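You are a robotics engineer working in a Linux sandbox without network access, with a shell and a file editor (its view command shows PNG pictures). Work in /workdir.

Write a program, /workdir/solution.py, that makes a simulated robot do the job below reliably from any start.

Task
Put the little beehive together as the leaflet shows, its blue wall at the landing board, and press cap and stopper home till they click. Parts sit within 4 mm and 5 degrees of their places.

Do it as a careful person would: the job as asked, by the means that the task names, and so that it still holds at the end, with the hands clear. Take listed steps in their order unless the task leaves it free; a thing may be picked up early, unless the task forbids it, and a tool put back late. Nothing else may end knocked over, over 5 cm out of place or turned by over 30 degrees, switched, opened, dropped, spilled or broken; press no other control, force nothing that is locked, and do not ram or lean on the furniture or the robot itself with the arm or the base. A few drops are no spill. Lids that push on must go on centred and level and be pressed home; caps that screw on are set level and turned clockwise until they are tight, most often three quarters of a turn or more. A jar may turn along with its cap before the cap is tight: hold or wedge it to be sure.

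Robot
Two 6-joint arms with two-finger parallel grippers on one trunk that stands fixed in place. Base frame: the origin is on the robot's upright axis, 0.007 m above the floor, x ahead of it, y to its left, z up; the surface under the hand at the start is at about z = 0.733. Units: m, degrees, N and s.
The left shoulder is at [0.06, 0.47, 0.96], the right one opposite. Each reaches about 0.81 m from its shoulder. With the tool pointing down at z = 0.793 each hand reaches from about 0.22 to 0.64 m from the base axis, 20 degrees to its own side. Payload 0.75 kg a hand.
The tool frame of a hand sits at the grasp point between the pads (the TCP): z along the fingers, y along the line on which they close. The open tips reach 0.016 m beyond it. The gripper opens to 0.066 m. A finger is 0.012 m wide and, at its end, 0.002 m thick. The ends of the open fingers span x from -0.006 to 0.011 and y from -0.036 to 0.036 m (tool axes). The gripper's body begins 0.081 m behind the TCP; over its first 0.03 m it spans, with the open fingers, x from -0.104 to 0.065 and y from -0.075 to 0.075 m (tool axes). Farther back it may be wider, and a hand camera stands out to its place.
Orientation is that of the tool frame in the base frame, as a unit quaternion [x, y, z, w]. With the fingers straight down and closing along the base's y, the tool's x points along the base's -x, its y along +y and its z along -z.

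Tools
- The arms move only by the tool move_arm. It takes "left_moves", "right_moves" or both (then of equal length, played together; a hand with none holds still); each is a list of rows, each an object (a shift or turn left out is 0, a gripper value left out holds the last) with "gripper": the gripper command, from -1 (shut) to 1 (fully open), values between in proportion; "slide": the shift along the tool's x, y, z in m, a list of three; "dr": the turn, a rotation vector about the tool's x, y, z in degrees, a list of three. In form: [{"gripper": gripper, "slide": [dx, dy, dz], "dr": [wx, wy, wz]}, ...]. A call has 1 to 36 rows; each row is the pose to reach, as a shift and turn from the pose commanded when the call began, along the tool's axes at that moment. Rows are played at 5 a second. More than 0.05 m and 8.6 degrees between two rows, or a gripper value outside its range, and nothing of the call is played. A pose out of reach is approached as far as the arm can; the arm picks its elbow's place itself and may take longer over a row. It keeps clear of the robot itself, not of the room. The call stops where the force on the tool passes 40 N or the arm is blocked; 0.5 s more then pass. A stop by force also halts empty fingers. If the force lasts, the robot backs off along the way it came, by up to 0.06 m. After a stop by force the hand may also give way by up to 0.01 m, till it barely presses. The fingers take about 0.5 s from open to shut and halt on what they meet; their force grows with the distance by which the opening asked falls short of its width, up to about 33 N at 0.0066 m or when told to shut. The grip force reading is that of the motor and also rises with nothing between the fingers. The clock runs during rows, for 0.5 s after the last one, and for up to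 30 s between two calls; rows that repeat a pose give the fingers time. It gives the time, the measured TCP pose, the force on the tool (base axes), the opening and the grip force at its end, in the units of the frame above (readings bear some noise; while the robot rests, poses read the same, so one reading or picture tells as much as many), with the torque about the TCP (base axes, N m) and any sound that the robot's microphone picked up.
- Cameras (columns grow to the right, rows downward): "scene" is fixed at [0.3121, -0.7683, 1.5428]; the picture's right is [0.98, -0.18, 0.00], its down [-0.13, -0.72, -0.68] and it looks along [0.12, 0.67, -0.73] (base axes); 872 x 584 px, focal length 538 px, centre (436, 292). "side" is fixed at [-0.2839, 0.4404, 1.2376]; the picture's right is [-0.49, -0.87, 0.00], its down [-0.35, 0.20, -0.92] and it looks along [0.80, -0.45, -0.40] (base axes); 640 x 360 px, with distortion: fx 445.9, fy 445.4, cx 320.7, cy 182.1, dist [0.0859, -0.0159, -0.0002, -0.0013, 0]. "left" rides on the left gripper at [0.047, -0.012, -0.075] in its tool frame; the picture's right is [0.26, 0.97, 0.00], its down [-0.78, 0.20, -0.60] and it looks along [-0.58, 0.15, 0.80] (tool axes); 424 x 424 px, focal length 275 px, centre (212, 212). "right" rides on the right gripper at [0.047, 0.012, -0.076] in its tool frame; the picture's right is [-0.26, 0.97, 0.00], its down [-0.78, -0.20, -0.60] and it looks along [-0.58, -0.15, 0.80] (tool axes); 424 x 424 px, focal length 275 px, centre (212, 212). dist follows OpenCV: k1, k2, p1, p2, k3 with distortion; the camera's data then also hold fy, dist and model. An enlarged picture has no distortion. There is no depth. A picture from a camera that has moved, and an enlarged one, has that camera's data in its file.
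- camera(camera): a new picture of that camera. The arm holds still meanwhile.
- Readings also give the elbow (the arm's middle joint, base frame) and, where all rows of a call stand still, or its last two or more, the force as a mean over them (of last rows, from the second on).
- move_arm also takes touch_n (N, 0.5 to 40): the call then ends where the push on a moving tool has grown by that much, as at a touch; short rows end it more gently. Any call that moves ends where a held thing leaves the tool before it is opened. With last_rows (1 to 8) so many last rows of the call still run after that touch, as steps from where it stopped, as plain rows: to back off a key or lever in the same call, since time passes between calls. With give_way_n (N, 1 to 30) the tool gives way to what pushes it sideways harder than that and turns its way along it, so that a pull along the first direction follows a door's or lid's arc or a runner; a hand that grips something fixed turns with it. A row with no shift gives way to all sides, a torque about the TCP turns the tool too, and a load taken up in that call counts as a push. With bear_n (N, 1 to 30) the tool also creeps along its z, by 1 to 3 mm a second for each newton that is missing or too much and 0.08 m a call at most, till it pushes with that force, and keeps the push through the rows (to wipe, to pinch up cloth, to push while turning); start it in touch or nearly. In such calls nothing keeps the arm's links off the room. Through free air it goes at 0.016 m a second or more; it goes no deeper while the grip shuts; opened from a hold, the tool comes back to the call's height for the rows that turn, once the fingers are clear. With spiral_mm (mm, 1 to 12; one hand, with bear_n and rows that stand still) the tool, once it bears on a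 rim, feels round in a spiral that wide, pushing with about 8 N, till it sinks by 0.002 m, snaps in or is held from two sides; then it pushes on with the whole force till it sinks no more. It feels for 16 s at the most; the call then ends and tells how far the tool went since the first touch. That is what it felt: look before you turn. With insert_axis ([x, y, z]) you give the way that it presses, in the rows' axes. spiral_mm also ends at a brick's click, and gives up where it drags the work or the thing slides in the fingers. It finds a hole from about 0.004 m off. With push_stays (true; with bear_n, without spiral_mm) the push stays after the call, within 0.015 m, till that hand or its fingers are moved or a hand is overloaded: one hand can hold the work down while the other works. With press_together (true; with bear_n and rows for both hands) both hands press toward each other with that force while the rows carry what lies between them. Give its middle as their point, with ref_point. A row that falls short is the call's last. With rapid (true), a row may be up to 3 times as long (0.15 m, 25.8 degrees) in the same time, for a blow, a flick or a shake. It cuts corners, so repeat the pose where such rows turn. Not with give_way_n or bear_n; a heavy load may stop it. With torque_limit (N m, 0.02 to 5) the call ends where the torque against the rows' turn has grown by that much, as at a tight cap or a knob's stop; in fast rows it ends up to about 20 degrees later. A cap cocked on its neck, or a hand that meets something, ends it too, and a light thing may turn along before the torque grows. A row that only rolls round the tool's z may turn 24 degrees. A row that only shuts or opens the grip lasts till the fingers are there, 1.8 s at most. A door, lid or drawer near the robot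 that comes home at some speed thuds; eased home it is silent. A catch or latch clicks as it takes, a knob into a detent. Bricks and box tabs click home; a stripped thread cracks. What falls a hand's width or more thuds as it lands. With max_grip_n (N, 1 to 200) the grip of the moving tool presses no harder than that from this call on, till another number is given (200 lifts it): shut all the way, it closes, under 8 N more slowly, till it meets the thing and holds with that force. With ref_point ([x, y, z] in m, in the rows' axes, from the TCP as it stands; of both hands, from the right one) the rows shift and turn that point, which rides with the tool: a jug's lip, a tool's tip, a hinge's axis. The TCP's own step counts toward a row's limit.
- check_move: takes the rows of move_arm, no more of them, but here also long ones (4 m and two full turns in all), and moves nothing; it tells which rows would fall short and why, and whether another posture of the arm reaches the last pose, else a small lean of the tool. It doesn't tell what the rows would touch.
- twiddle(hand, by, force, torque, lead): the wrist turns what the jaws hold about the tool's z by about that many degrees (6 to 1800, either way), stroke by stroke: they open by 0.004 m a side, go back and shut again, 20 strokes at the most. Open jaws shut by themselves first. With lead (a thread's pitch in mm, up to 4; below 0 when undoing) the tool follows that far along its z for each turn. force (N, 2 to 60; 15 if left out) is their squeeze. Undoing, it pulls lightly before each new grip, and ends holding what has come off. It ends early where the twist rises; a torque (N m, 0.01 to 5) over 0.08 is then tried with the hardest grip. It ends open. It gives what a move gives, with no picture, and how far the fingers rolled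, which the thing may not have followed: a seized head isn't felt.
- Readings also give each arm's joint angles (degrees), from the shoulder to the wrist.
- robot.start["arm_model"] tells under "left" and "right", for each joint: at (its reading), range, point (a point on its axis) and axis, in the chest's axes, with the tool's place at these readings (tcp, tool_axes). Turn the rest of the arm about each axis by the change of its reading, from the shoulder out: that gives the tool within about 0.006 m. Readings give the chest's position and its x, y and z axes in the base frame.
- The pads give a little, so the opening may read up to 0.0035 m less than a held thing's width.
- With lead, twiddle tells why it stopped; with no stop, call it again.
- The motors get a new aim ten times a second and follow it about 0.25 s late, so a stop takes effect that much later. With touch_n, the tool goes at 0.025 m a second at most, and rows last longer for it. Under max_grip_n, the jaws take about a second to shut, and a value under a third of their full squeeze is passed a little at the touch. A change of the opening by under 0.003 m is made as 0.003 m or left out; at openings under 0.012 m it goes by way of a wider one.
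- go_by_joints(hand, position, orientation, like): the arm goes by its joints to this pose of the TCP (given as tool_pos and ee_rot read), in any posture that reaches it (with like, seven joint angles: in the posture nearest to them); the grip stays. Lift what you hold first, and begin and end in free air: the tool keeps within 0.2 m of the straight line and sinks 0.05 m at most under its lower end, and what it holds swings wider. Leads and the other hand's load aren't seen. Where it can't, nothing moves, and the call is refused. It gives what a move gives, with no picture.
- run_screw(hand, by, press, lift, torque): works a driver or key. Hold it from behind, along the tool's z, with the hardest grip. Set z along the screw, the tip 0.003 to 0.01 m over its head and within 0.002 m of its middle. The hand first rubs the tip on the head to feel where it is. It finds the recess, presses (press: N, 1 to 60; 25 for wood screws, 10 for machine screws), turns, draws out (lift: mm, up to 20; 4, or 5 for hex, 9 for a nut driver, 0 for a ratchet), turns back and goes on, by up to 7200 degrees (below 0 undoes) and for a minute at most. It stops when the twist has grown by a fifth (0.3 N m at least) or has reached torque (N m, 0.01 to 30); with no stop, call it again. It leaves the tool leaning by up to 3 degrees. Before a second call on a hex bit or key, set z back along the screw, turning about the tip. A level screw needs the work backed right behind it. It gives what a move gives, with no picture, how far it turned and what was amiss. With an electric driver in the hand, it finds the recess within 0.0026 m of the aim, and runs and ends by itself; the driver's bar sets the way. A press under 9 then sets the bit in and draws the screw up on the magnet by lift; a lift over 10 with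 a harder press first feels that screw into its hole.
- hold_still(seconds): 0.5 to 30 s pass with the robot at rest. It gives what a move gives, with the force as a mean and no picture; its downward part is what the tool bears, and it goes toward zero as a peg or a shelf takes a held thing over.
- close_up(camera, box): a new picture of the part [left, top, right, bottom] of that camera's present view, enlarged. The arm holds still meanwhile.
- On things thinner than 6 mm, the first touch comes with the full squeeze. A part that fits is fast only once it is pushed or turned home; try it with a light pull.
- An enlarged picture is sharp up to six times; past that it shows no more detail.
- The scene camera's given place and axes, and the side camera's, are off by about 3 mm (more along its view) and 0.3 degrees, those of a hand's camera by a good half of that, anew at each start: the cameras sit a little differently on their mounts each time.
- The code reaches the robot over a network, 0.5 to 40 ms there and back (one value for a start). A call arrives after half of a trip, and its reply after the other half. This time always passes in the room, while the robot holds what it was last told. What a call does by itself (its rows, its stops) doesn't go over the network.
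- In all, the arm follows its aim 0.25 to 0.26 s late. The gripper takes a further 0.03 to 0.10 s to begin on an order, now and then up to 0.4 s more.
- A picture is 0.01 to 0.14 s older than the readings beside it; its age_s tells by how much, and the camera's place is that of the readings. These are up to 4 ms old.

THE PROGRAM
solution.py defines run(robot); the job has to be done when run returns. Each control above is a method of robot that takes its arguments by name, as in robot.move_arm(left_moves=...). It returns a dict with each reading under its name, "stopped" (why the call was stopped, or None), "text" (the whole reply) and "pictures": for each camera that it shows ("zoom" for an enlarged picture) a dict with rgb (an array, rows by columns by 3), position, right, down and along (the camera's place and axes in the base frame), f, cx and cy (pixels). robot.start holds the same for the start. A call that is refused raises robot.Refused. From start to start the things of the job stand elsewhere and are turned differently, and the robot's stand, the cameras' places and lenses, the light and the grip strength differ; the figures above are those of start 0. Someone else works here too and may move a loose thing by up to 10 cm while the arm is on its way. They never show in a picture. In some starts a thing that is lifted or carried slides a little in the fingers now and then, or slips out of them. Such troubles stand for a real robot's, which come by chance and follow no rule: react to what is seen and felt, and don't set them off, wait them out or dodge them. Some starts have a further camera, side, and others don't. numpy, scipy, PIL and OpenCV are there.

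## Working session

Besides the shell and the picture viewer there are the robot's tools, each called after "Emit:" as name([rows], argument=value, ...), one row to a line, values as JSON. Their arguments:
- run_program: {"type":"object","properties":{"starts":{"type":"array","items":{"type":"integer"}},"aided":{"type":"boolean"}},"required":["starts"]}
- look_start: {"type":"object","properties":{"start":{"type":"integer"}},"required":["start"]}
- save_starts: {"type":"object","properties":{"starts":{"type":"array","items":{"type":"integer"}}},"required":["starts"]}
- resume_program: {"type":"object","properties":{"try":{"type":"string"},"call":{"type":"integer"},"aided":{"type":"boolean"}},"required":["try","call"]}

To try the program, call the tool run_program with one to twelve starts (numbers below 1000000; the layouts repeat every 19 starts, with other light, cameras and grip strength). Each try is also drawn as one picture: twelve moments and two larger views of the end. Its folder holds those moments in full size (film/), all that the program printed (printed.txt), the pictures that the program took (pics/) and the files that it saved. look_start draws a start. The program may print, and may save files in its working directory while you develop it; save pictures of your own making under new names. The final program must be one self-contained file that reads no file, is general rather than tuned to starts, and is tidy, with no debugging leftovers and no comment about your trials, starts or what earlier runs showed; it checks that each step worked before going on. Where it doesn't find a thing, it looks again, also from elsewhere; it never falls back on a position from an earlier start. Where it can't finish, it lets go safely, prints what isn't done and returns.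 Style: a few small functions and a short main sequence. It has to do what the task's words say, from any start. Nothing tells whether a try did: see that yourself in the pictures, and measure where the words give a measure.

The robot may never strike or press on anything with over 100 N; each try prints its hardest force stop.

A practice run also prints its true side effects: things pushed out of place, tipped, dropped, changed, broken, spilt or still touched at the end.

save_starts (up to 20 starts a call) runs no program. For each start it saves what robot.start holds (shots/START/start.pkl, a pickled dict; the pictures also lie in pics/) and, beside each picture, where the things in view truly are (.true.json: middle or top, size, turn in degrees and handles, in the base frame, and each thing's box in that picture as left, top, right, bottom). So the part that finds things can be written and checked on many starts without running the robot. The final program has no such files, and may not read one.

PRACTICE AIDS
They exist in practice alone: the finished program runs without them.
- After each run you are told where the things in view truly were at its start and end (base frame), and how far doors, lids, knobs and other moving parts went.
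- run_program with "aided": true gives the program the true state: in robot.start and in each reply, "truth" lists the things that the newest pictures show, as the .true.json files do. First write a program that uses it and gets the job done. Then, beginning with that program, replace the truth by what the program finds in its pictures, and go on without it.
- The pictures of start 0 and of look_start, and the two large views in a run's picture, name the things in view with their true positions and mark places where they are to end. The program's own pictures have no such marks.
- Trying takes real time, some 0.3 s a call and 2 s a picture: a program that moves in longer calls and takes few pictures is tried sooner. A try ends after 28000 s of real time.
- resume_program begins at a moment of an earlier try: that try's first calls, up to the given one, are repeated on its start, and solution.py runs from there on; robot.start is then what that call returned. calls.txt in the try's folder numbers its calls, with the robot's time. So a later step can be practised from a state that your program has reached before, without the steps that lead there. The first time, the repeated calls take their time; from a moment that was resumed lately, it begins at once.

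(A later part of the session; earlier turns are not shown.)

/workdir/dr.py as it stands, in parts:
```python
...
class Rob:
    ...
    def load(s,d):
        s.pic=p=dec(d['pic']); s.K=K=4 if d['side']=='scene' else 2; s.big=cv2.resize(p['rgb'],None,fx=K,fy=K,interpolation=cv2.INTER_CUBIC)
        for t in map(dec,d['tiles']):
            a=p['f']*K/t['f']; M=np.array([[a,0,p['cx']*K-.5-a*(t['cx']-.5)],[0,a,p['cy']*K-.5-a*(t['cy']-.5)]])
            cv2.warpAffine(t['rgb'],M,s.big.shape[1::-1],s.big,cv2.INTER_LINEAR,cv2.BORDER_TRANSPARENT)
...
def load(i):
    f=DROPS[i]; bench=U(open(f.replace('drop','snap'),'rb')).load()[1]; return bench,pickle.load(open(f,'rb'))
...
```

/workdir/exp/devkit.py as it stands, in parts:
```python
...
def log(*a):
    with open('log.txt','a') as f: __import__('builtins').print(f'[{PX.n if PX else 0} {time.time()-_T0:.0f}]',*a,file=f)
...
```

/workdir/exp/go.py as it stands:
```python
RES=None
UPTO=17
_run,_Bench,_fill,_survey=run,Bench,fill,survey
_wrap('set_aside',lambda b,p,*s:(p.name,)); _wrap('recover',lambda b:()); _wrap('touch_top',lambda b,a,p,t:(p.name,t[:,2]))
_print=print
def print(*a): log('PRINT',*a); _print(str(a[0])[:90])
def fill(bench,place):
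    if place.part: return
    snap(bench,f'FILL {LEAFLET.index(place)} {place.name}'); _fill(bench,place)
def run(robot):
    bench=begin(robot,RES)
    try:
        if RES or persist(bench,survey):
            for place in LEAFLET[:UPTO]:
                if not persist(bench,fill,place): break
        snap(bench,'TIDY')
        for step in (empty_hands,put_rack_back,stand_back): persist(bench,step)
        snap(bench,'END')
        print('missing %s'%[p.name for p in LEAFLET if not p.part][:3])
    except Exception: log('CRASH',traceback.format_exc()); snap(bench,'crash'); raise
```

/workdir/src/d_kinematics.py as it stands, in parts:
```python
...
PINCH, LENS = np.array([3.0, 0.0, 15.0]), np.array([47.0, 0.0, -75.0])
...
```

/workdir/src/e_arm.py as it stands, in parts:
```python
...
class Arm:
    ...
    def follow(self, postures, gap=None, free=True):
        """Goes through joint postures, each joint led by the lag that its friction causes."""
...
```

Emit:
run_program(starts=[125,129,132,134,118,121], aided=true)

```text
start 125: the program ran to its end; ended at 1815 s after 2015 calls; force stops 0; side effects: none; picture: runs/039_start125/film.png
truly, at the start (base frame, m): hive floor middle [0.594, -0.09, 0.806], turned -127.0 degrees; blue front wall middle [0.766, 0.121, 0.797], turned -123.0 degrees; white back wall middle [0.808, 0.093, 0.797], turned -123.0 degrees; end wall middle [0.728, 0.146, 0.797], turned -123.0 degrees; end wall middle [0.692, 0.169, 0.797], turned -123.0 degrees; yellow entrance slide middle [0.414, -0.212, 0.747], turned 126.0 degrees; green vent slide middle [0.528, 0.047, 0.741], turned 96.0 degrees; comb frame middle [0.671, 0.323, 0.787], turned -126.0 degrees; comb frame middle [0.645, 0.287, 0.787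], turned -126.0 degrees; comb frame middle [0.619, 0.252, 0.787], turned -126.0 degrees; comb frame middle [0.593, 0.216, 0.787], turned -126.0 degrees; black feeder middle [0.566, 0.178, 0.787], turned -126.0 degrees; sugar slab middle [0.539, 0.141, 0.782], turned -126.0 degrees; crown board middle [0.243, -0.262, 0.75], turned -115.0 degrees; queen cage middle [0.383, 0.041, 0.773], turned 149.0 degrees; hive roof middle [0.413, -0.391, 0.772], turned -139.0 degrees
truly, at the end (base frame, m): hive floor middle [0.398, -0.336, 0.806], turned -74.0 degrees; blue front wall middle [0.35, -0.349, 0.821], turned -74.0 degrees; white back wall middle [0.471, -0.314, 0.821], turned 106.0 degrees; end wall middle [0.439, -0.429, 0.821], turned -164.0 degrees; end wall middle [0.383, -0.235, 0.821], turned -164.0 degrees; yellow entrance slide middle [0.336, -0.353, 0.808], turned -74.0 degrees; green vent slide middle [0.485, -0.311, 0.808], turned 106.0 degrees; comb frame middle [0.391, -0.264, 0.821], turned -74.0 degrees; comb frame middle [0.42, -0.365, 0.821], turned -74.0 degrees; comb frame middle [0.401, -0.297, 0.821], turned -74.0 degrees; comb frame middle [0.411, -0.332, 0.821], turned 106.0 degrees; black feeder middle [0.43, -0.398, 0.821], turned -74.0 degrees; sugar slab middle [0.428, -0.397, 0.82], turned -74.0 degrees; crown board middle [0.411, -0.332, 0.875], turned -74.0 degrees; queen cage middle [0.407, -0.314, 0.851], turned 121.0 degrees; hive roof middle [0.411, -0.332, 0.895], turned -74.0 degrees
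the roof is not where it was
the cap is not where it was
stopped in row 9 (left hand): the arm was blocked; the commanded pose is now the measured 
the end wall has come out of the rack
there is no room for the end wall
there is no room for the end wall
there is no room for the end wall
the fingers do not get round the blue wall
the crown board has shifted in the fingers
missing []

start 129: the program ran to its end; ended at 1583 s after 1879 calls; force stops 0; side effects: none; picture: runs/039_start129/film.png
truly, at the start (base frame, m): hive floor middle [0.597, -0.163, 0.815], turned -105.0 degrees; blue front wall middle [0.692, 0.097, 0.806], turned -120.0 degrees; white back wall middle [0.736, 0.073, 0.806], turned -120.0 degrees; end wall middle [0.652, 0.12, 0.806], turned -120.0 degrees; end wall middle [0.616, 0.141, 0.806], turned -120.0 degrees; yellow entrance slide middle [0.357, -0.018, 0.751], turned -57.0 degrees; green vent slide middle [0.544, -0.397, 0.751], turned 89.0 degrees; comb frame middle [0.514, 0.255, 0.796], turned -104.0 degrees; comb frame middle [0.503, 0.212, 0.796], turned -104.0 degrees; comb frame middle [0.493, 0.169, 0.796], turned -104.0 degrees; comb frame middle [0.482, 0.127, 0.796], turned -104.0 degrees; black feeder middle [0.471, 0.081, 0.796], turned -104.0 degrees; sugar slab middle [0.46, 0.036, 0.792], turned -104.0 degrees; crown board middle [0.335, -0.457, 0.759], turned -103.0 degrees; queen cage middle [0.612, -0.338, 0.783], turned -74.0 degrees; hive roof middle [0.557, -0.559, 0.782], turned -14.0 degrees
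truly, at the end (base frame, m): hive floor middle [0.442, -0.286, 0.815], turned -123.0 degrees; blue front wall middle [0.401, -0.259, 0.83], turned -123.0 degrees; white back wall middle [0.507, -0.328, 0.83], turned 57.0 degrees; end wall middle [0.398, -0.378, 0.83], turned 147.0 degrees; end wall middle [0.509, -0.209, 0.83], turned -33.0 degrees; yellow entrance slide middle [0.389, -0.251, 0.818], turned -123.0 degrees; green vent slide middle [0.519, -0.336, 0.818], turned 57.0 degrees; comb frame middle [0.492, -0.234, 0.83], turned -123.0 degrees; comb frame middle [0.436, -0.323, 0.83], turned -123.0 degrees; comb frame middle [0.474, -0.264, 0.83], turned -123.0 degrees; comb frame middle [0.453, -0.293, 0.83], turned -123.0 degrees; black feeder middle [0.417, -0.352, 0.83], turned -123.0 degrees; sugar slab middle [0.417, -0.352, 0.83], turned -124.0 degrees; crown board middle [0.454, -0.295, 0.884], turned -123.0 degrees; queen cage middle [0.464, -0.28, 0.861], turned 8.0 degrees; hive roof middle [0.454, -0.293, 0.905], turned 57.0 degrees
the fingers do not get round the stopper
the yellow slide has shifted in the fingers
stopped in row 31 (right hand): the held thing left the tool; the commanded pose is now th
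the yellow slide is out of reach
the yellow slide is out of reach
the yellow slide is out of reach
the yellow slide is out of reach
the wall rack is not where it was
missing []

start 132: the program ran to its end; ended at 254 s after 290 calls; force stops 0; side effects: none; picture: runs/039_start132/film.png
truly, at the start (base frame, m): hive floor middle [0.546, -0.104, 0.81], turned -125.0 degrees; blue front wall middle [0.785, 0.129, 0.801], turned -115.0 degrees; white back wall middle [0.83, 0.108, 0.801], turned -115.0 degrees; end wall middle [0.743, 0.148, 0.801], turned -115.0 degrees; end wall middle [0.705, 0.166, 0.801], turned -115.0 degrees; yellow entrance slide middle [0.435, 0.138, 0.761], turned -15.0 degrees; green vent slide middle [0.509, 0.114, 0.746], turned -2.0 degrees; comb frame middle [0.675, 0.366, 0.791], turned -125.0 degrees; comb frame middle [0.649, 0.33, 0.791], turned -125.0 degrees; comb frame middle [0.624, 0.294, 0.791], turned -125.0 degrees; comb frame middle [0.598, 0.258, 0.791], turned -125.0 degrees; black feeder middle [0.571, 0.22, 0.791], turned -125.0 degrees; sugar slab middle [0.545, 0.182, 0.786], turned -125.0 degrees; crown board middle [0.229, -0.237, 0.754], turned -113.0 degrees; queen cage middle [0.395, 0.098, 0.777], turned -177.0 degrees; hive roof middle [0.397, -0.456, 0.776], turned -148.0 degrees
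truly, at the end (base frame, m): hive floor middle [0.445, -0.226, 0.81], turned 173.0 degrees; blue front wall middle [0.776, 0.149, 0.801], turned -104.0 degrees; white back wall middle [0.825, 0.135, 0.801], turned -105.0 degrees; end wall middle [0.725, 0.162, 0.801], turned -104.0 degrees; end wall middle [0.698, 0.168, 0.801], turned -104.0 degrees; yellow entrance slide middle [0.435, 0.138, 0.761], turned -15.0 degrees; green vent slide middle [0.509, 0.114, 0.746], turned -2.0 degrees; comb frame middle [0.675, 0.366, 0.791], turned -125.0 degrees; comb frame middle [0.649, 0.33, 0.791], turned -125.0 degrees; comb frame middle [0.624, 0.294, 0.791], turned -125.0 degrees; comb frame middle [0.599, 0.258, 0.791], turned -126.0 degrees; black feeder middle [0.571, 0.22, 0.791], turned -125.0 degrees; sugar slab middle [0.545, 0.182, 0.786], turned -125.0 degrees; crown board middle [0.229, -0.237, 0.754], turned -113.0 degrees; queen cage middle [0.395, 0.098, 0.777], turned -177.0 degrees; hive roof middle [0.397, -0.456, 0.776], turned -148.0 degrees
stopped in row 5 (right hand): the held thing left the tool; the commanded pose is now the
the fingers do not get round the end wall
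stopped in row 14 (left hand): the arm was blocked; the commanded pose is now the measured
stopped in row 5 (left hand): the held thing left the tool; the commanded pose is now the 
the white wall is out of reach
the white wall is out of reach
the white wall is out of reach
the white wall is out of reach
the white wall is out of reach
the white wall is out of reach
missing ['white wall', 'blue wall', 'end wall']

start 134: the program crashed; ended at 968 s after 1304 calls; force stops 0; side effects: none; picture: runs/039_start134/film.png
truly, at the start (base frame, m): hive floor middle [0.597, 0.237, 0.817], turned -86.0 degrees; blue front wall middle [0.569, 0.512, 0.808], turned -70.0 degrees; white back wall middle [0.616, 0.529, 0.808], turned -70.0 degrees; end wall middle [0.526, 0.496, 0.808], turned -70.0 degrees; end wall middle [0.487, 0.482, 0.808], turned -70.0 degrees; yellow entrance slide middle [0.383, -0.024, 0.753], turned 63.0 degrees; green vent slide middle [0.479, 0.088, 0.753], turned -163.0 degrees; comb frame middle [0.299, 0.531, 0.798], turned -70.0 degrees; comb frame middle [0.314, 0.49, 0.798], turned -70.0 degrees; comb frame middle [0.329, 0.449, 0.798], turned -70.0 degrees; comb frame middle [0.345, 0.407, 0.798], turned -70.0 degrees; black feeder middle [0.361, 0.363, 0.798], turned -70.0 degrees; sugar slab middle [0.377, 0.32, 0.794], turned -70.0 degrees; crown board middle [0.471, -0.195, 0.761], turned -97.0 degrees; queen cage middle [0.457, 0.179, 0.785], turned 165.0 degrees; hive roof middle [0.646, -0.07, 0.784], turned -77.0 degrees
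truly, at the end (base frame, m): hive floor middle [0.54, 0.257, 0.817], turned -75.0 degrees; blue front wall middle [0.492, 0.244, 0.832], turned -75.0 degrees; white back wall middle [0.614, 0.277, 0.832], turned 105.0 degrees; end wall middle [0.526, 0.358, 0.832], turned 15.0 degrees; end wall middle [0.58, 0.163, 0.832], turned 15.0 degrees; yellow entrance slide middle [0.478, 0.24, 0.82], turned -75.0 degrees; green vent slide middle [0.628, 0.28, 0.82], turned 105.0 degrees; comb frame middle [0.554, 0.261, 0.832], turned 105.0 degrees; comb frame middle [0.543, 0.294, 0.832], turned -75.0 degrees; comb frame middle [0.562, 0.227, 0.832], turned -75.0 degrees; comb frame middle [0.535, 0.328, 0.832], turned 106.0 degrees; black feeder middle [0.571, 0.193, 0.832], turned -75.0 degrees; sugar slab middle [0.573, 0.192, 0.832], turned -75.0 degrees; crown board middle [0.553, 0.261, 0.886], turned -75.0 degrees; queen cage middle [0.549, 0.277, 0.863], turned -161.0 degrees; hive roof middle [0.646, -0.07, 0.784], turned -77.0 degrees
stopped in row 3 (left hand): the held thing left the tool; the commanded pose is now the 
the blue wall has shifted in the fingers
the cap has shifted in the fingers
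Traceback (most recent call last):
  File "solution.py", line 2689, in run
    if not persist(bench,fill,place): break
           ~~~~~~~^^^^^^^^^^^^^^^^^^
  File "solution.py", line 2521, in persist
    step(bench, *arguments)
    ~~~~^^^^^^^^^^^^^^^^^^^
  File "solution.py", line 2683, in fill
    snap(bench,f'FILL {LEAFLET.index(place)} {place.name}'); _fill(bench,place)
                                                             ~~~~~^^^^^^^^^^^^^
  File "solution.py", line 2545, in fill
    bring_part(bench, part)
    ~~~~~~~~~~^^^^^^^^^^^^^
  File "solution.py", line 2469, in bring_part
    if part.base or least_pick_cost(bench, part) * bench.urgency < 8 or not draw_clear(bench, part):
                                                                            ~~~~~~~~~~^^^^^^^^^^^^^
  File "solution.py", line 2455, in draw_clear
    touch_top(bench, arm, part, tools[costs.min(0).argmin(), :3, :3], aside)
    ~~~~~~~~~^^^^^^^^^^^^^^^^^^^^^^^^^^^^^^^^^^^^^^^^^^^^^^^^^^^^^^^^^^^^^^^
  File "solution.py", line 2656, in g
    log(name.upper(),*fmt(*a,**k)); return f(*a,**k)
                      ~~~^^^^^^^^
TypeError: <lambda>() takes 4 positional arguments but 5 were given

start 118: the program ran to its end; ended at 1280 s after 1481 calls; force stops 0; side effects: none; picture: runs/039_start118/film.png
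truly, at the start (base frame, m): hive floor middle [0.557, -0.064, 0.817], turned -86.0 degrees; blue front wall middle [0.606, 0.207, 0.808], turned -78.0 degrees; white back wall middle [0.655, 0.218, 0.808], turned -78.0 degrees; end wall middle [0.561, 0.197, 0.808], turned -78.0 degrees; end wall middle [0.52, 0.188, 0.808], turned -78.0 degrees; yellow entrance slide middle [0.451, -0.142, 0.753], turned 97.0 degrees; green vent slide middle [0.377, -0.229, 0.753], turned 148.0 degrees; comb frame middle [0.375, 0.353, 0.798], turned -86.0 degrees; comb frame middle [0.379, 0.309, 0.798], turned -86.0 degrees; comb frame middle [0.382, 0.265, 0.798], turned -86.0 degrees; comb frame middle [0.385, 0.222, 0.798], turned -86.0 degrees; black feeder middle [0.388, 0.175, 0.798], turned -86.0 degrees; sugar slab middle [0.391, 0.129, 0.794], turned -86.0 degrees; crown board middle [0.406, -0.41, 0.761], turned -90.0 degrees; queen cage middle [0.713, -0.127, 0.785], turned 139.0 degrees; hive roof middle [0.639, -0.433, 0.784], turned 169.0 degrees
truly, at the end (base frame, m): hive floor middle [0.485, -0.251, 0.817], turned -85.0 degrees; blue front wall middle [0.436, -0.254, 0.832], turned -85.0 degrees; white back wall middle [0.561, -0.243, 0.832], turned 95.0 degrees; end wall middle [0.49, -0.148, 0.832], turned -175.0 degrees; end wall middle [0.507, -0.35, 0.832], turned -175.0 degrees; yellow entrance slide middle [0.421, -0.255, 0.82], turned -85.0 degrees; green vent slide middle [0.576, -0.242, 0.82], turned 95.0 degrees; comb frame middle [0.498, -0.249, 0.832], turned -85.0 degrees; comb frame middle [0.494, -0.214, 0.832], turned 95.0 degrees; comb frame middle [0.501, -0.283, 0.832], turned 94.0 degrees; comb frame middle [0.492, -0.179, 0.832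], turned 95.0 degrees; black feeder middle [0.504, -0.318, 0.832], turned -85.0 degrees; sugar slab middle [0.505, -0.318, 0.832], turned -85.0 degrees; crown board middle [0.497, -0.251, 0.886], turned -85.0 degrees; queen cage middle [0.713, -0.127, 0.785], turned 139.0 degrees; hive roof middle [0.588, -0.517, 0.784], turned -176.0 degrees
the yellow slide has shifted in the fingers
the end wall has shifted in the fingers
the cage is out of reach
the cage is out of reach
the cage is out of reach
the cage is out of reach
the cage is out of reach
the cage is out of reach
the cage is out of reach
the cage is out of reach
the cage is out of reach
the cage is out of reach
missing ['cage', 'stopper', 'cap']

start 121: the program ran to its end; ended at 1548 s after 1914 calls; force stops 19, the hardest at 56 N; side effects: mh roof is still touched; picture: runs/039_start121/film.png
truly, at the start (base frame, m): hive floor middle [0.607, -0.083, 0.804], turned -87.0 degrees; blue front wall middle [0.604, 0.178, 0.795], turned -82.0 degrees; white back wall middle [0.653, 0.185, 0.795], turned -82.0 degrees; end wall middle [0.558, 0.172, 0.795], turned -82.0 degrees; end wall middle [0.517, 0.166, 0.795], turned -82.0 degrees; yellow entrance slide middle [0.383, 0.046, 0.739], turned -63.0 degrees; green vent slide middle [0.509, -0.2, 0.752], turned -143.0 degrees; comb frame middle [0.392, 0.35, 0.785], turned -82.0 degrees; comb frame middle [0.399, 0.306, 0.785], turned -82.0 degrees; comb frame middle [0.405, 0.263, 0.785], turned -82.0 degrees; comb frame middle [0.411, 0.219, 0.785], turned -82.0 degrees; black feeder middle [0.418, 0.173, 0.785], turned -82.0 degrees; sugar slab middle [0.425, 0.127, 0.78], turned -82.0 degrees; crown board middle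 [0.458, -0.413, 0.748], turned -80.0 degrees; queen cage middle [0.469, -0.102, 0.771], turned -143.0 degrees; hive roof middle [0.668, -0.403, 0.77], turned -75.0 degrees
truly, at the end (base frame, m): hive floor middle [0.55, -0.403, 0.804], turned -122.0 degrees; blue front wall middle [0.509, -0.375, 0.819], turned -122.0 degrees; white back wall middle [0.615, -0.444, 0.819], turned 58.0 degrees; end wall middle [0.616, -0.325, 0.819], turned 148.0 degrees; end wall middle [0.508, -0.495, 0.819], turned -32.0 degrees; yellow entrance slide middle [0.496, -0.368, 0.806], turned -122.0 degrees; green vent slide middle [0.627, -0.452, 0.806], turned 58.0 degrees; comb frame middle [0.562, -0.41, 0.819], turned -123.0 degrees; comb frame middle [0.579, -0.379, 0.819], turned 58.0 degrees; comb frame middle [0.543, -0.439, 0.819], turned -123.0 degrees; comb frame middle [0.601, -0.351, 0.819], turned 57.0 degrees; black feeder middle [0.524, -0.468, 0.819], turned -123.0 degrees; sugar slab middle [0.525, -0.469, 0.818], turned -122.0 degrees; crown board middle [0.562, -0.409, 0.873], turned -122.0 degrees; queen cage middle [0.572, -0.396, 0.849], turned 104.0 degrees; hive roof middle [0.481, -0.654, 1.059], turned -22.0 degrees
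the fingers do not get round the roof
the fingers missed the cap
stopped in row 6 (right hand): the force on the tool passed its limit at 40 N (the reading
stopped in row 3 (right hand): the force on the tool passed its limit at 40 N (the reading
stopped in row 3 (right hand): the force on the tool passed its limit at 40 N (the reading
stopped in row 3 (right hand): the force on the tool passed its limit at 40 N (the reading
stopped in row 3 (right hand): the force on the tool passed its limit at 46 N (the reading
stopped in row 4 (right hand): the force on the tool passed its limit at 40 N (the reading
stopped in row 3 (right hand): the force on the tool passed its limit at 40 N (the reading
stopped in row 4 (right hand): the force on the tool passed its limit at 40 N (the reading
stopped in row 4 (right hand): the force on the tool passed its limit at 40 N (the reading
stopped in row 4 (right hand): the force on the tool passed its limit at 50 N (the reading
stopped in row 4 (right hand): the force on the tool passed its limit at 40 N (the reading
stopped in row 3 (right hand): the force on the tool passed its limit at 40 N (the reading
stopped in row 3 (right hand): the force on the tool passed its limit at 40 N (the reading
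stopped in row 4 (right hand): the force on the tool passed its limit at 40 N (the reading
stopped in row 4 (right hand): the force on the tool passed its limit at 40 N (the reading
stopped in row 4 (right hand): the force on the tool passed its limit at 40 N (the reading
stopped in row 4 (right hand): the force on the tool passed its limit at 40 N (the reading
stopped in row 4 (right hand): the force on the tool passed its limit at 56 N (the reading
stopped in row 4 (right hand): the force on the tool passed its limit at 40 N (the reading
there is no room for the roof
missing ['roof']
```

```bash
cd /workdir; sed -i 's/lambda b,a,p,t:(p.name,t\[:,2\])/lambda b,a,p,t,*r:(p.name,t[:,2])/' exp/go.py; cat lq; grep -nE "FILL 1[3-6]|PRINT|SEATED (roof|cap|stop|cage|crown)|drag plan|DRAGGED" runs/039_start121/log.txt | cut -c1-150 | head -40
```

```text
#!/bin/bash
# lq RUN [from [to]]: short log
awk -v a=${2:-0} -v b=${3:-99999} '{n=substr($1,2)+0} n>=a&&n<=b' runs/$1/log.txt | sed 's/,\? \?"[a-z]* joints allow[^"]*"//' | grep -v "move_arm \[\]\|\] settle\|\] find\|\] glance\|SEIZE\|  down \| press \|\] look .* 0\.[2-9][0-9]/" | sed 's/ at \[.*//; s/  */ /g; s/ call [0-9]* clock.*//; s/ cpu.*//; s/\(\.[0-9]\)[0-9]\{3,\}/\1/g' | cut -c1-${W:-150}
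41:[94 109]    drag plan floor merit 38.5 from 560.0 [ -32.6 -314.7  -47.5] 26 of 26 try 0 36759 ['roof', 'crown board', 'green slide']
54:[128 140]    drag plan roof merit 33.9 from 260.5 [  66.2 -191.1   -0.8] 14 of 14 try 0 48241 ['crown board']
71:[174 172] PRINT the fingers do not get round the roof
75:[182 183]    drag plan floor merit 19.8 from 570.4 [-115.4 -270.2   -2.3] 22 of 22 try 0 55895 ['roof', 'green slide', 'stopper', 'cap']
99:[248 243]    drag plan floor merit 89.6 from 569.3 [ -17.2 -310.4  -47.8] 26 of 26 try 0 13384 ['roof']
154:[354 368]    DRAGGED [-3.1  6.5 -0.5  0.   0.   0.7]
155:[354 371]    drag plan floor merit 24.7 from 87.5 [-42.7 -22.4  19.9] 6 of 6 try 0 68240 []
163:[374 388] PRINT the fingers missed the cap
173:[392 411]    drag plan floor merit 26.6 from 86.8 [-33.6 -30.7  10.2] 4 of 4 try 0 73582 []
197:[459 479]    DRAGGED [-5.1  6.9 -0.   0.   0.   1.9]
565:[1501 1504]    SEATED crown board [ 0.7 -1.  -0.4] [ 0.2  0.4 -0.1] False
566:[1501 1504] SNAP FILL 13 cage call 1501 clock 1247.3
585:[1552 1557]    SEATED cage [ 0.  -0.6 -0.4] [-0.5 -0.3  0. ] False
586:[1552 1557] SNAP FILL 14 stopper call 1552 clock 1281.2
613:[1621 1626]    SEATED stopper [ 0.7  0.1 -0.1] [-0.   0.1 -0. ] True
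614:[1621 1626] SNAP FILL 15 cap call 1621 clock 1325.8
653:[1713 1743]    SEATED cap [ 0.1 -0.1  0.2] [0. 0. 0.] True
654:[1713 1743] SNAP FILL 16 roof call 1713 clock 1411.6
665:[1736 1764] PRINT stopped in row 6 (right hand): the force on the tool passed its limit at 40 N (the readings are from after the stop); the comman
670:[1746 1774] PRINT stopped in row 3 (right hand): the force on the tool passed its limit at 40 N (the readings are from after the stop); the comman
675:[1756 1784] PRINT stopped in row 3 (right hand): the force on the tool passed its limit at 40 N (the readings are from after the stop); the comman
680:[1766 1794] PRINT stopped in row 3 (right hand): the force on the tool passed its limit at 40 N (the readings are from after the stop); the comman
685:[1776 1804] PRINT stopped in row 3 (right hand): the force on the tool passed its limit at 46 N (the readings are from after the stop); the comman
690:[1786 1815] PRINT stopped in row 4 (right hand): the force on the tool passed its limit at 40 N (the readings are from after the stop); the comman
695:[1796 1825] PRINT stopped in row 3 (right hand): the force on the tool passed its limit at 40 N (the readings are from after the stop); the comman
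700:[1806 1835] PRINT stopped in row 4 (right hand): the force on the tool passed its limit at 40 N (the readings are from after the stop); the comman
705:[1816 1845] PRINT stopped in row 4 (right hand): the force on the tool passed its limit at 40 N (the readings are from after the stop); the comman
710:[1825 1854] PRINT stopped in row 4 (right hand): the force on the tool passed its limit at 50 N (the readings are from after the stop); the comman
714:[1826 1856] PRINT stopped in row 4 (right hand): the force on the tool passed its limit at 40 N (the readings are from after the stop); the comman
719:[1835 1865] PRINT stopped in row 3 (right hand): the force on the tool passed its limit at 40 N (the readings are from after the stop); the comman
724:[1844 1875] PRINT stopped in row 3 (right hand): the force on the tool passed its limit at 40 N (the readings are from after the stop); the comman
729:[1853 1885] PRINT stopped in row 4 (right hand): the force on the tool passed its limit at 40 N (the readings are from after the stop); the comman
734:[1862 1895] PRINT stopped in row 4 (right hand): the force on the tool passed its limit at 40 N (the readings are from after the stop); the comman
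739:[1872 1906] PRINT stopped in row 4 (right hand): the force on the tool passed its limit at 40 N (the readings are from after the stop); the comman
745:[1882 1916] PRINT stopped in row 4 (right hand): the force on the tool passed its limit at 40 N (the readings are from after the stop); the comman
750:[1892 1926] PRINT stopped in row 4 (right hand): the force on the tool passed its limit at 56 N (the readings are from after the stop); the comman
755:[1902 1936] PRINT stopped in row 4 (right hand): the force on the tool passed its limit at 40 N (the readings are from after the stop); the comman
761:[1914 1949] PRINT there is no room for the roof
763:[1914 1949] PRINT missing ['roof']
```

```bash
cd /workdir && sed -n 654,675p runs/039_start121/log.txt | cut -c1-210; cat fl.py; python3 - <<'EOF'
import pickle,numpy as np
np.set_printoptions(precision=1,suppress=True,linewidth=200)
f=open('runs/039_start121/follow.pkl','rb'); D=[]
try:
    while 1: D.append(pickle.load(f))
except EOFError: pass
for d in D:
    if 1713<d['n']<1760: print(d['n'],d['side'],d['held'],np.degrees(d['q1']),d['F'],np.degrees(d['bands'][:,1]))
EOF
sed -n 1734,1738p runs/039_start121/calls.txt | cut -c1-400
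```

```text
[1713 1743] SNAP FILL 16 roof call 1713 clock 1411.6
[1716 1745] look roof 0.40/616 moved [ 0.3 -0.  -0.   0.   0.  -0.3] 3 views all 0.40 cpu 0.7
[1716 1745] PINCH right roof lean 0 at [ 0.  0. 55.] z [ 0.7  0.  -0.7] y [0. 1. 0.] 15.2 q [-15.1  63.9  44.6  36.6  36.4 -53.1]
[1721 1751] look roof 0.39/733 moved [-0.2  0.7  0.7  0.   0.   0. ] right [ 0.1 -0.1 -1.2 -0.1  0.2 -0. ] 4 views all 0.40 cpu 0.7
[1726 1754] look roof 0.35/738 moved [ 0.3  0.2 -0.   0.   0.  -0. ] 4 views all 0.42 cpu 0.6
[1726 1754] settle right 0 calls miss 0.47 [ 3.  -1.1  1.  -0.1 -0.1 -0.3]
[1728 1755] settle right 1 calls miss 0.84 [-0.3 -0.8 -0.8 -0.5 -0.2 -0. ]
[1729 1756] SEIZE right gap 15.7
[1734 1760] look roof 0.39/639 moved [ 1.4 -0.1  0.2 -0.3 -0.8 -0.1] 4 views all 0.40 cpu 0.7
[1735 1762] SET_IN right roof at [-0.8 -0.  55.4] z [ 0.7  0.  -0.7] y [-0.  1.  0.]
[1736 1764] move_arm ['stopped in row 6 (right hand): the force on the tool passed its limit at 40 N (the readings are from after the stop); the commanded pose is now the measured one']
[1736 1764] PRINT stopped in row 6 (right hand): the force on the tool passed its limit at 40 N (the readings are from after the stop); the commanded pose is now the measured one
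[1736 1764] RECOVER
[1742 1769] look roof 0.35/648 moved [ 1.7  0.4 -0.9  0.1 -0.3  0.3] 4 views all 0.41 cpu 1.7
[1745 1772] look roof 0.37/742 moved [-0.4  0.2  0.3 -0.   0.  -0.1] 3 views all 0.40 cpu 0.6
[1746 1774] move_arm ['stopped in row 3 (right hand): the force on the tool passed its limit at 40 N (the readings are from after the stop); the commanded pose is now the measured one']
[1746 1774] PRINT stopped in row 3 (right hand): the force on the tool passed its limit at 40 N (the readings are from after the stop); the commanded pose is now the measured one
[1746 1774] RECOVER
[1752 1779] look roof 0.34/674 moved [ 2.1 -0.3 -1.3 -0.3 -0.2  0.3] 4 views all 0.41 cpu 1.8
[1755 1782] look roof 0.36/765 moved [-0.4  0.5  0.2  0.2  0.1 -0.1] 3 views all 0.41 cpu 0.7
[1756 1784] move_arm ['stopped in row 3 (right hand): the force on the tool passed its limit at 40 N (the readings are from after the stop); the commanded pose is now the measured one']
[1756 1784] PRINT stopped in row 3 (right hand): the force on the tool passed its limit at 40 N (the readings are from after the stop); the commanded pose is now the measured one
"""python3 fl.py RUN from to : joint moves"""
import pickle,numpy as np,sys
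np.set_printoptions(precision=0,suppress=True,linewidth=200)
f=open(f'runs/{sys.argv[1]}/follow.pkl','rb')
while True:
    try: d=pickle.load(f)
    except EOFError: break
    if int(sys.argv[2])<=d['n']<=int(sys.argv[3]): P=np.degrees(d['postures']); print(d['n'],d['side'],len(P),'to',P[-1],'got',np.degrees(d['q1']),'ja',np.array(d['ja']),'F',d['F'],'range',P.min(0)[3:],P.max(0)[3:])
1717 right None [-16.3  52.9  60.6  41.2  37.1 -62.5] [ 0.8 -0.1  3.1] [0.1 0.9 0.4 0.2 0.3 0. ]
1722 right None [-15.4  58.5  52.4  38.8  38.1 -59.4] [-11.7   2.8   2.5] [0.1 0.9 0.3 0.1 0.3 0. ]
1727 right None [-14.6  64.4  43.   35.1  39.8 -54.7] [-12.1   3.2   1.8] [0.1 0.9 0.3 0.2 0.3 0.1]
1728 right None [-14.7  64.4  42.8  35.3  40.6 -54.3] [13.8 -3.6 -4.5] [0.1 0.9 0.3 0.2 0.3 0.1]
1730 right roof [-14.6  63.7  42.2  32.7  43.  -51.7] [ 13.7  -4.  -10.6] [0.1 0.9 0.3 0.2 0.3 0.1]
1735 right roof [-14.6  62.6  41.6  29.9  45.4 -48.6] [12.3 -3.5 -8.3] [0.1 0.9 0.3 0.2 0.3 0.1]
1738 right roof [-14.8  63.6  28.9  21.1  61.  -37.2] [ 20.3  -5.8 -12.2] [0.1 0.9 0.3 0.2 0.3 0.1]
1748 right roof [-14.9  63.2  25.6  15.4  64.2 -33.8] [10.9 -3.5 -8.3] [0.1 0.9 0.3 0.2 0.3 0.1]
1758 right roof [-15.3  62.9  23.2  11.8  67.1 -31.7] [-7.8  2.  -5.2] [0.1 0.9 0.3 0.2 0.3 0.1]
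1734 1427.4 s close_up
1735 1429.6 s move_arm
1736 1431.2 s move_arm
1737 1432.2 s move_arm
1738 1434.1 s move_arm
```

```bash
cd /workdir && cat > /tmp/f.py <<'EOF'
import pickle,numpy as np,glob
np.set_printoptions(precision=1,suppress=True,linewidth=200)
R=[]
for p in sorted(glob.glob('runs/03[4569]_*/follow.pkl')):
    f=open(p,'rb'); D=[]
    try:
        while 1: D.append(pickle.load(f))
    except EOFError: pass
    for d in D:
        P=np.vstack([d['q0'],d['postures']]); s=np.sign(P[-1]-P[-2]); went=np.degrees(d['q1']-d['q0'])
        if d['free'] and abs(went[1])>.5 and abs(went[2])>.5: R.append((np.degrees(d['q1'][2]),s[1],s[2],np.linalg.norm(d['F']),np.degrees(d['bands'][1,1]),np.degrees(d['bands'][2,1])))
    print(p[14:17],np.degrees(np.median([d['bands'][1:3,1] for d in D],0)).round(2).tolist(),end=' ')
R=np.array(R); print()
for a,b in ((-1,1),(1,-1),(1,1),(-1,-1)):
    print(a,b,[ '%d:%d %.0f/%.0f'%(lo,m.sum(),np.median(R[m,3]),R[m,3].max()) for lo,hi in ((20,32),(32,38),(38,44),(44,50),(50,60),(60,80),(80,120)) if (m:=(R[:,1]==a)&(R[:,2]==b)&(R[:,0]>=lo)&(R[:,0]<hi)).any()])
EOF
python3 /tmp/f.py; grep -h "passed its limit" runs/03[456]_*/log.txt | grep PRINT | wc -l; python3 - <<'EOF'
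import pickle,numpy as np
np.set_printoptions(precision=1,suppress=True,linewidth=200)
f=open('/workdir/runs/039_start121/follow.pkl','rb'); D=[]
try:
    while 1: D.append(pickle.load(f))
except EOFError: pass
for d in D:
    if 1736<d['n']<1800: print(d['n'],np.degrees(d['q0']),np.degrees(d['q1'])[1:3])
EOF
```

```text
115 [0.78, 0.42] 116 [0.73, 0.33] 117 [0.76, 0.44] 118 [0.72, 0.45] 119 [0.67, 0.37] 120 [0.64, 0.44] 121 [0.43, 0.36] 122 [0.72, 0.36] 123 [0.7, 0.4] 124 [0.74, 0.41] 125 [0.95, 0.43] 126 [0.72, 0.35] 127 [0.73, 0.37] 129 [0.47, 0.38] 130 [0.82, 0.45] 131 [0.7, 0.33] 132 [0.74, 0.39] 133 [0.68, 0.36] 134 [0.67, 0.4] 135 [0.76, 0.34] 118 [0.69, 0.36] 121 [0.75, 0.31] 125 [0.64, 0.41] 129 [0.7, 0.43] 132 [0.35, 0.31] 134 [0.7, 0.38] 
-1 1 ['20:1 8/8', '32:8 20/21', '38:8 20/22', '44:39 18/20', '50:145 16/19', '60:248 13/16', '80:707 7/14']
1 -1 ['20:15 15/17', '32:26 15/18', '38:70 15/18', '44:67 14/17', '50:318 12/16', '60:432 10/15', '80:273 8/10']
1 1 ['32:2 5/6', '38:15 3/5', '44:18 3/5', '50:84 3/7', '60:279 3/13', '80:341 3/6']
-1 -1 ['32:1 6/6', '44:13 5/9', '50:111 5/14', '60:157 5/11', '80:188 5/6']
1
1738 [-14.6  63.5  32.7  23.7  56.7 -40.1] [63.6 28.9]
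1748 [-14.4  63.5  32.3  18.   58.1 -36.7] [63.2 25.6]
1758 [-15.3  63.3  26.9  13.5  64.1 -32.6] [62.9 23.2]
1768 [-14.6  61.7  34.7  11.   55.8 -35.3] [61.2 27.7]
1778 [-14.9  60.8  33.   10.   60.1 -36.2] [60.7 29.7]
1788 [-14.6  60.9  30.5   4.9  66.1 -31.6] [60.7 24.5]
1798 [-14.5  60.8  27.2   1.5  70.4 -28.2] [62.6 17.7]
```

View /workdir/runs/039_start121/film.png

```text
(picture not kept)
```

```bash
cd /workdir && cat > dq <<'EOF'
#!/bin/bash
# dq RUN [from to]: drag log
awk -v a=${2:-0} -v b=${3:-99999} '{n=substr($1,2)+0} n>=a&&n<=b' runs/$1/log.txt | grep -E "PRINT|drag plan|DRAGGED|stage|hauled|PINCH [a-z]* (end wall|floor|wall rack|roof)" | sed 's/^\[\([0-9]*\) [0-9]*\]/\1/; s/  */ /g; s/\[ /[/g; s/ \]/]/g; s/\(\.[0-9]\)[0-9]\{3,\}/\1/g; s/ y \[[^]]*\]//; s/ try .*//; s/the commanded.*//' | cut -c1-150
EOF
chmod +x dq; ./dq 039_start132; echo; ./dq 039_start125 0 700 | grep -v "^[0-9]* hauled.*gap 2[0-9]" | head -60
```

```text
98 drag plan wall rack merit 14.6 from 278.5 [-101.6 -95.9 74.5] 6 of 17
98 drag plan floor merit 19.5 from 407.6 [-115.2 -106.1 -62.8] 19 of 19
98 PINCH right floor lean 10 at [-101. 63.7 118.1] z [-0.7 0.1 -0.7] 28.0 q [30.1 59. 40.3 17. 37. -37.7]
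109 hauled [-1.4 -2.8 -1.] read [14.8 8.8 -0.7] gap 27.9 short [3.4 -5. 9.4 0.4 -0.2 -0.9]
116 stage [-16.4 -31.5 -12.9] went [-11.9 -23.3 -11.4] footing 0.115 crept [9. -0.1 -9.3]
117 hauled [-2. -3.4 -1.] read [12.3 7.5 0.9] gap 27.7 short [2.3 1.8 14.2 0.5 -0.9 -0.1]
124 stage [-16. -27.1 -12.9] went [-11.1 -27.6 -12.3] footing 0.115 crept [16.6 -0.2 -14.1]
125 PRINT stopped in row 5 (right hand): the held thing left the tool; 
133 drag plan wall rack merit 13.2 from 278.8 [-119.9 -113.1 80.3] 6 of 19
133 drag plan floor merit 21.9 from 322.0 [-82.2 -40.1 -19.6] 8 of 8
133 PINCH right floor lean 0 at [101. 63. 118.] z [0. 0. -1.] 28.0 q [25.1 27.6 86.6 -0. 65.8 -4.2]
147 hauled [-3. -0.2 -1.] read [10.3 -1. 1.4] gap 27.7 short [-4.2 9.2 2.4 0.4 -0.3 1.]
155 stage [-16.3 -1.3 -6.9] went [-10.1 -10.7 -7.7] footing 0.115 crept [1. -0.1 -2.3]
156 hauled [-5.1 -2.4 -1.] read [9. 0.3 -0.2] gap 27.9 short [-0.4 10.4 3.6 0.9 -1.1 2.4]
164 stage [-33.4 -15.7 -8.3] went [-28.3 -30.4 -11.1] footing 0.115 crept [1.9 -0.1 -3.5]
165 hauled [-5.1 -1.5 -1.] read [10.1 1.9 -0.8] gap 27.7 short [2. 7.5 4.1 0.9 -1.3 2.1]
173 stage [-35.2 -10.1 -7.8] went [-33.3 -22.9 -10.6] footing 0.115 crept [2.9 -0.1 -4.1]
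182 DRAGGED [10.8 -24.3 0. 0. 0. -9.8]
182 drag plan wall rack merit 13.2 from 278.9 [-118.1 -110.7 80.7] 6 of 19
183 PINCH left end wall lean 38 at [-40. 2.9 92.3] z [0. 0.6 -0.8] 22.0 q [-21.7 63.4 32.6 -2.6 46. 94.2]
198 PRINT the fingers do not get round the end wall
206 drag plan wall rack merit 15.4 from 279.6 [-91.8 -90.5 71.8] 5 of 16
206 drag plan wall rack merit 15.7 from 279.6 [-88.6 -88.3 71.3] 6 of 16
206 PINCH left end wall lean 38 at [-40. 2.9 92.3] z [0. 0.6 -0.8] 22.0 q [-21.2 64.4 30.9 -2.9 46.8 -85.3]
220 hauled [-2.6 -1.2 -2.8] read [17.6 1.9 6.2] gap 15.1 short [-17. -35.5 -3.3 -2.5 0.8 -0.3]
227 stage [-20.3 -6.1 14.4] went [-0.6 2.1 0.6] footing 0.09 crept [2.5 -11.4 2.9]
228 PRINT stopped in row 14 (left hand): the arm was blocked; 
229 PRINT stopped in row 5 (left hand): the held thing left the tool; 
241 PRINT the white wall is out of reach
245 PRINT the white wall is out of reach
248 drag plan floor merit 17.1 from 20.3 [-21.4 0.8 -6.] 2 of 2
248 PINCH right floor lean 0 at [101. 63. 118.] z [0. 0. -1.] 28.0 q [29.5 9. 115.8 0. 55.2 29.7]
261 hauled [-3.3 0.2 -1.] read [8.7 0.1 3.8] gap 27.7 short [-3.5 7.6 1.1 0.4 -0.1 1.3]
267 stage [-21.3 1.3 -6.1] went [-15.3 -8.2 -6.8] footing 0.115 crept [2.5 -0.1 -1.3]
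274 DRAGGED [6.2 -9.9 0.4 0. 0. -0.8]
275 PRINT the white wall is out of reach
282 PRINT the white wall is out of reach
286 PRINT the white wall is out of reach
290 PRINT the white wall is out of reach
290 PRINT missing ['white wall', 'blue wall', 'end wall']

103 drag plan wall rack merit 12.2 from 235.4 [-163. -193.5 23.2] 21 of 21
103 drag plan floor merit 16.4 from 677.8 [-163. -213.1 30.2] 2 of 20
106 PINCH right roof lean 0 at [0. 0. 55.] z [0. 0. -1.] 15.2 q [12.1 19.9 114.9 0. 45.2 -29.7]
162 PRINT the roof is not where it was
197 drag plan wall rack merit 12.6 from 237.3 [-162.7 -185. 22.3] 21 of 21
197 drag plan floor merit 15.9 from 674.2 [-173. -205.9 27.5] 20 of 20
198 PINCH right floor lean 0 at [101. -63. 118.] z [-0.3 0. -1.] 28.0 q [35.1 34.7 76.2 5.6 54.8 -20.5]
221 stage [-11.8 -17.3 5.7] went [-17.5 -11.5 6.8] footing 0.115 crept [-0.2 0.1 -0.3]
230 stage [-26.3 -30.2 6.4] went [-34.5 -24.3 8.2] footing 0.115 crept [0.2 0.1 -0.5]
239 stage [-26.2 -31.7 4.4] went [-33.8 -28.1 6.1] footing 0.115 crept [0.8 0. -0.6]
248 DRAGGED [87.2 141.7 -0.2 0. 0. -6.4]
248 drag plan floor merit 15.9 from 128.6 [-91. -143. 8.8] 13 of 13
248 PINCH right floor lean 0 at [101. -63. 118.] z [0. 0. -1.] 28.0 q [31.4 24.3 93.1 -0. 62.6 -42.7]
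272 PRINT the cap is not where it was
283 drag plan wall rack merit 10.7 from 237.7 [-182.5 -184.3 23.6] 22 of 22
283 drag plan floor merit 16.0 from 89.2 [-70.1 -120.8 4.1] 10 of 10
283 PINCH right floor lean 0 at [101. -63. 118.] z [0. 0. -1.] 28.0 q [25.3 20.1 99.9 -0. 60. 29.4]
304 stage [-33.7 -47.2 -0.1] went [-39.7 -44.6 1.5] footing 0.115 crept [0. -1.3 -1.8]
313 stage [-9.6 -37.2 5.9] went [-21.2 -30.1 9.6] footing 0.115 crept [0.1 -1.4 -2.4]
322 DRAGGED [9.2 45.3 -0.4 0. 0. 7.]
322 drag plan floor merit 16.0 from 35.6 [-15.9 -41.7 1.3] 3 of 3
322 PINCH right floor lean 0 at [101. -63. 118.] z [0. 0. -1.] 28.0 q [15.3 9.2 116.7 -0. 54.2 8.4]
345 stage [-15.9 -41.8 1.2] went [-21.1 -39.4 3.4] footing 0.115 crept [-0.1 -1.5 -0.6]
354 DRAGGED [-5.1 2.3 -0.1 0. 0. 2.1]
354 drag plan wall rack merit 10.8 from 237.7 [-181.7 -180.8 23.3] 22 of 22
390 PINCH left end wall lean 32 at [-40. 2.7 91.7] z [0. 0.5 -0.8] 19.0 q [-19.9 62.4 33.1 -8.5 53.4 106.]
406 hauled [-1.7 -3.4 -4.] read [17.5 4.2 6.9] gap 13.6 short [-19. -42.8 -3.4 -2. 0.7 -1.4]
413 stage [-20.8 -40.9 4.2] went [-1.1 -1.7 1.2] footing 0.2 crept [0.2 -2.7 4.4]
414 hauled [-4.1 -6.3 -7.] read [12.8 4.9 9.7] gap 12.0 short [-6.3 -15.7 -3.9 0. -0.4 -1.9]
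421 stage [-42.3 -65.1 7.7] went [-31.2 -45.4 9.9] footing 0.2 crept [1. -3.8 4.9]
422 PRINT stopped in row 9 (left hand): the arm was blocked; 
430 drag plan wall rack merit 15.6 from 204.0 [-147.6 -141.4 21.] 2 of 18
430 drag plan wall rack merit 15.3 from 204.0 [-149.1 -139.7 21.] 2 of 18
430 PINCH left end wall lean 15 at [-40. 1.4 90.4] z [-0.3 0.2 -0.9] 13.0 q [-33.9 62.3 32.5 21.8 65.9 -111.3]
446 hauled [-2.6 -2.7 -3.7] read [16.5 -1.6 9.7] gap 11.6 short [-8.9 -17.9 -4.2 -1.1 -0.2 -0.5]
453 stage [-17.3 -17.4 2.6] went [-5.8 2.4 3.4] footing 0.2 crept [-2.7 -2.8 4.]
461 DRAGGED [11.7 20. -0.1 0. 0. 1.]
461 drag plan wall rack merit 15.9 from 209.1 [-143.5 -142.3 18.] 17 of 17
461 PINCH left end wall lean 15 at [-20. 1.4 90.4] z [0.3 0.2 -0.9] 13.0 q [-26.3 54.7 47.5 -14.3 52.8 -89.3]
476 hauled [-1.8 -3.3 -4.7] read [7.8 6. 4.4] gap 11.2 short [-13. -24.7 0.6 -1.2 0.1 -1.1]
482 stage [-12. -22.4 2.5] went [0.1 -0.6 0.1] footing 0.2 crept [0.3 -2.6 -0.6]
483 hauled [-1.4 -6.4 -7.6] read [1.9 8.8 10.3] gap 12.0 short [-11. -13.8 1.3 -0.8 -0.1 -1.4]
491 stage [-13. -58.1 5.6] went [-3.2 -43.9 4.7] footing 0.2 crept [0.9 -1.8 -1.7]
492 hauled [-5.4 -6.4 -8.5] read [11.7 -1.5 5.9] gap 10.8 short [10.5 10. 1.6 -0.5 -1.3 -0.2]
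500 stage [-36. -41.6 5.2] went [-41.4 -51.7 4.9] footing 0.2 crept [1. -5.3 -1.4]
501 hauled [-6.2 -3.8 -5.6] read [17.5 -5.1 5.5] gap 9.6 short [-9.1 -9.2 0.4 -1. -0.6 -1.6]
509 stage [-27. -15.7 2.4] went [-13. -4.3 2.6] footing 0.2 crept [1.3 -8. -1.7]
510 hauled [-7.7 -4.4 -6.1] read [17.2 -8.9 2.8] gap 8.8 short [3.7 3.9 2. -0.6 -0.9 -1.2]
518 stage [-49.6 -27.5 4.1] went [-47.4 -26.7 5.6] footing 0.2 crept [4.9 -13.3 5.8]
519 hauled [-8. -2.6 -3.5] read [14.9 -8.8 3.2] gap 9.2 short [-1.8 1.5 -3.9 -0.7 0.3 -0.5]
527 stage [-38.4 -11.8 2.] went [-26.9 -5.9 3.7] footing 0.2 crept [9.8 -18.6 12.1]
532 PRINT the end wall has come out of the rack
546 PRINT there is no room for the end wall
560 PRINT there is no room for the end wall
574 PRINT there is no room for the end wall
599 drag plan wall rack merit 8.6 from 50.4 [41.7 -76.1 -31.4] 2 of 8
599 drag plan floor merit 15.8 from 26.7 [0.9 -24.8 4.8] 2 of 2
600 PINCH right floor lean 0 at [101. -63. 118.] z [0. 0. -1.] 28.0 q [9. 5.4 121.9 0. 52.8 -1.5]
623 stage [1.1 -24. 4.6] went [-3.7 -24.3 6.] footing 0.115 crept [-0.4 0.6 -2.3]
632 DRAGGED [-4.5 -0.4 -0.4 0. 0. 1.1]
```

```bash
cd /workdir && cat lk.py | head -30; ls runs/039_start132/look02[0-4]*; python3 fl.py 039_start132 196 240; python3 lk.py 039_start132 227:012 
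```

```text
"""python3 lk.py RUNDIR [call numbers...] : overlays of looks"""
from dev import *
import os
def load(f):
    d=pickle.load(open(f,'rb')); V=[]
    for v in d['views']: V.append(View(dict(rgb=cv2.imdecode(v['rgb'],1),f=v['f'],cx=v['c'][0]+.5,cy=v['c'][1]+.5,right=0,down=0,along=0),v['T']))
    B=[Body(n,SHAPES[n],T) for n,T,_ in d['bodies']]; R=[]; k=0
    for n,T in d['robot']:
        R.append(Body(n,FINGERS[(-1,1)[k%2]] if n=='finger' else PALM if n=='palm' else LINK,T)); k+=n=='finger'
    return V,B,R,d
if __name__=='__main__':
    ims=[]
    for a in sys.argv[2:]:
        n,_,which=a.partition(':')
        V,B,R,d=load(f'{glob.glob("runs/"+sys.argv[1])[0]}/look{int(n):04d}.pkl')
        for k,v in enumerate(V):
            if which and str(k) not in which: continue
            im=overlay(v,B,R,spacing=4)
            if im.shape[1]>500: im=cv2.resize(im[:,144:728],(424,424),interpolation=cv2.INTER_AREA)
            ims.append(im)
    if os.path.exists('v/a.jpg'): os.remove('v/a.jpg')
    mont(ims,'v/a.jpg',3 if len(ims)>4 else 2,float(os.environ.get('K',1)))
runs/039_start132/look0206.pkl
runs/039_start132/look0211.pkl
runs/039_start132/look0216.pkl
runs/039_start132/look0225.pkl
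runs/039_start132/look0227.pkl
runs/039_start132/look0235.pkl
runs/039_start132/look0237.pkl
runs/039_start132/look0238.pkl
runs/039_start132/look0239.pkl
runs/039_start132/look0240.pkl
runs/039_start132/look0241.pkl
runs/039_start132/look0244.pkl
runs/039_start132/look0245.pkl
runs/039_start132/look0248.pkl
196 left 1 to [-22.  63.  32.  -2.  49.  93.] got [-22.  65.  30.  -2.  49.  93.] ja [ 22.  65.   0.  30.   2.  49. -93.] F [12. -5. -2.] range [-2. 49. 93.] [-2. 49. 93.]
197 left 1 to [-22.  63.  33.  -2.  49.  93.] got [-22.  65.  31.  -2.  49.  93.] ja [ 22.  65.   0.  31.   2.  49. -92.] F [-2.  1. -3.] range [-2. 49. 93.] [-2. 49. 93.]
198 left 1 to [-22.  63.  33.  -2.  49.  93.] got [-22.  65.  30.  -2.  49.  93.] ja [ 22.  65.   0.  31.   2.  49. -93.] F [ 2. -1. -3.] range [-2. 49. 93.] [-2. 49. 93.]
200 left 4 to [-22.  55.  45.  -2.  44.  93.] got [-22.  57.  45.  -2.  44.  93.] ja [ 22.  57.   0.  45.   2.  44. -93.] F [17. -7. -3.] range [-2. 44. 93.] [-2. 47. 93.]
201 left 16 to [-22.  54.  33.  -2.  59.  93.] got [-22.  55.  32.  -1.  60.  92.] ja [ 22.  55.   0.  32.   2.  60. -92.] F [-6.  3. -4.] range [-2. 44. 93.] [-2. 59. 93.]
202 left 24 to [-66. -13. 103.   1.  74.  -1.] got [-66. -14. 104.   1.  73.  -1.] ja [ 66. -14.   0. 104.  -1.  74.   1.] F [ 3. -6.  2.] range [-1. 60. -1.] [ 1. 74. 91.]
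207 left 25 to [-21.  50.  51.  -3.  43. -86.] got [-21.  51.  50.  -3.  45. -86.] ja [21. 51.  0. 50.  3. 45. 86.] F [-12.   5.   0.] range [ -3.  43. -86.] [ 1. 73. -2.]
212 left 2 to [-21.  57.  43.  -2.  45. -87.] got [-21.  57.  42.  -3.  45. -87.] ja [21. 57.  0. 42.  3. 45. 86.] F [-16.   6.   0.] range [ -3.  45. -87.] [ -2.  45. -86.]
217 left 3 to [-21.  63.  32.  -2.  49. -87.] got [-21.  64.  31.  -2.  49. -87.] ja [21. 64.  0. 31.  2. 49. 87.] F [-15.   6.   1.] range [ -2.  46. -87.] [ -2.  49. -87.]
219 left 4 to [-21.  59.  42.  -3.  44. -86.] got [-21.  59.  41.  -2.  43. -86.] ja [21. 59.  0. 41.  2. 43. 86.] F [12. -5.  4.] range [ -3.  44. -87.] [ -2.  48. -86.]
220 left 10 to [ -29.   55.   51.   17.   43. -119.] got [ -25.   54.   50.   18.   42. -115.] ja [ 25.  54.   0.  50. -18.  42. 115.] F [18.  2.  6.] range [  -0.   43. -119.] [ 17.  44. -90.]
221 left 1 to [ -25.   54.   50.   18.   42. -115.] got [ -25.   54.   50.   18.   42. -113.] ja [ 25.  54.   0.  50. -18.  42. 113.] F [ 8. -4.  2.] range [  18.   42. -115.] [  18.   42. -115.]
230 left 16 to [ -27.   48.   40.   19.   62. -118.] got [ -27.   48.   42.   19.   60. -119.] ja [ 27.  48.   0.  42. -19.  60. 119.] F [-3.  1. -3.] range [  19.   48. -125.] [  23.   62. -118.]
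231 left 29 to [-66. -13. 103.   1.  75.  -2.] got [-67. -15. 106.   2.  72.  -2.] ja [ 67. -15.   0. 106.  -2.  72.   2.] F [ 2. -6.  2.] range [   1.   60. -117.] [19. 75. -2.]
```

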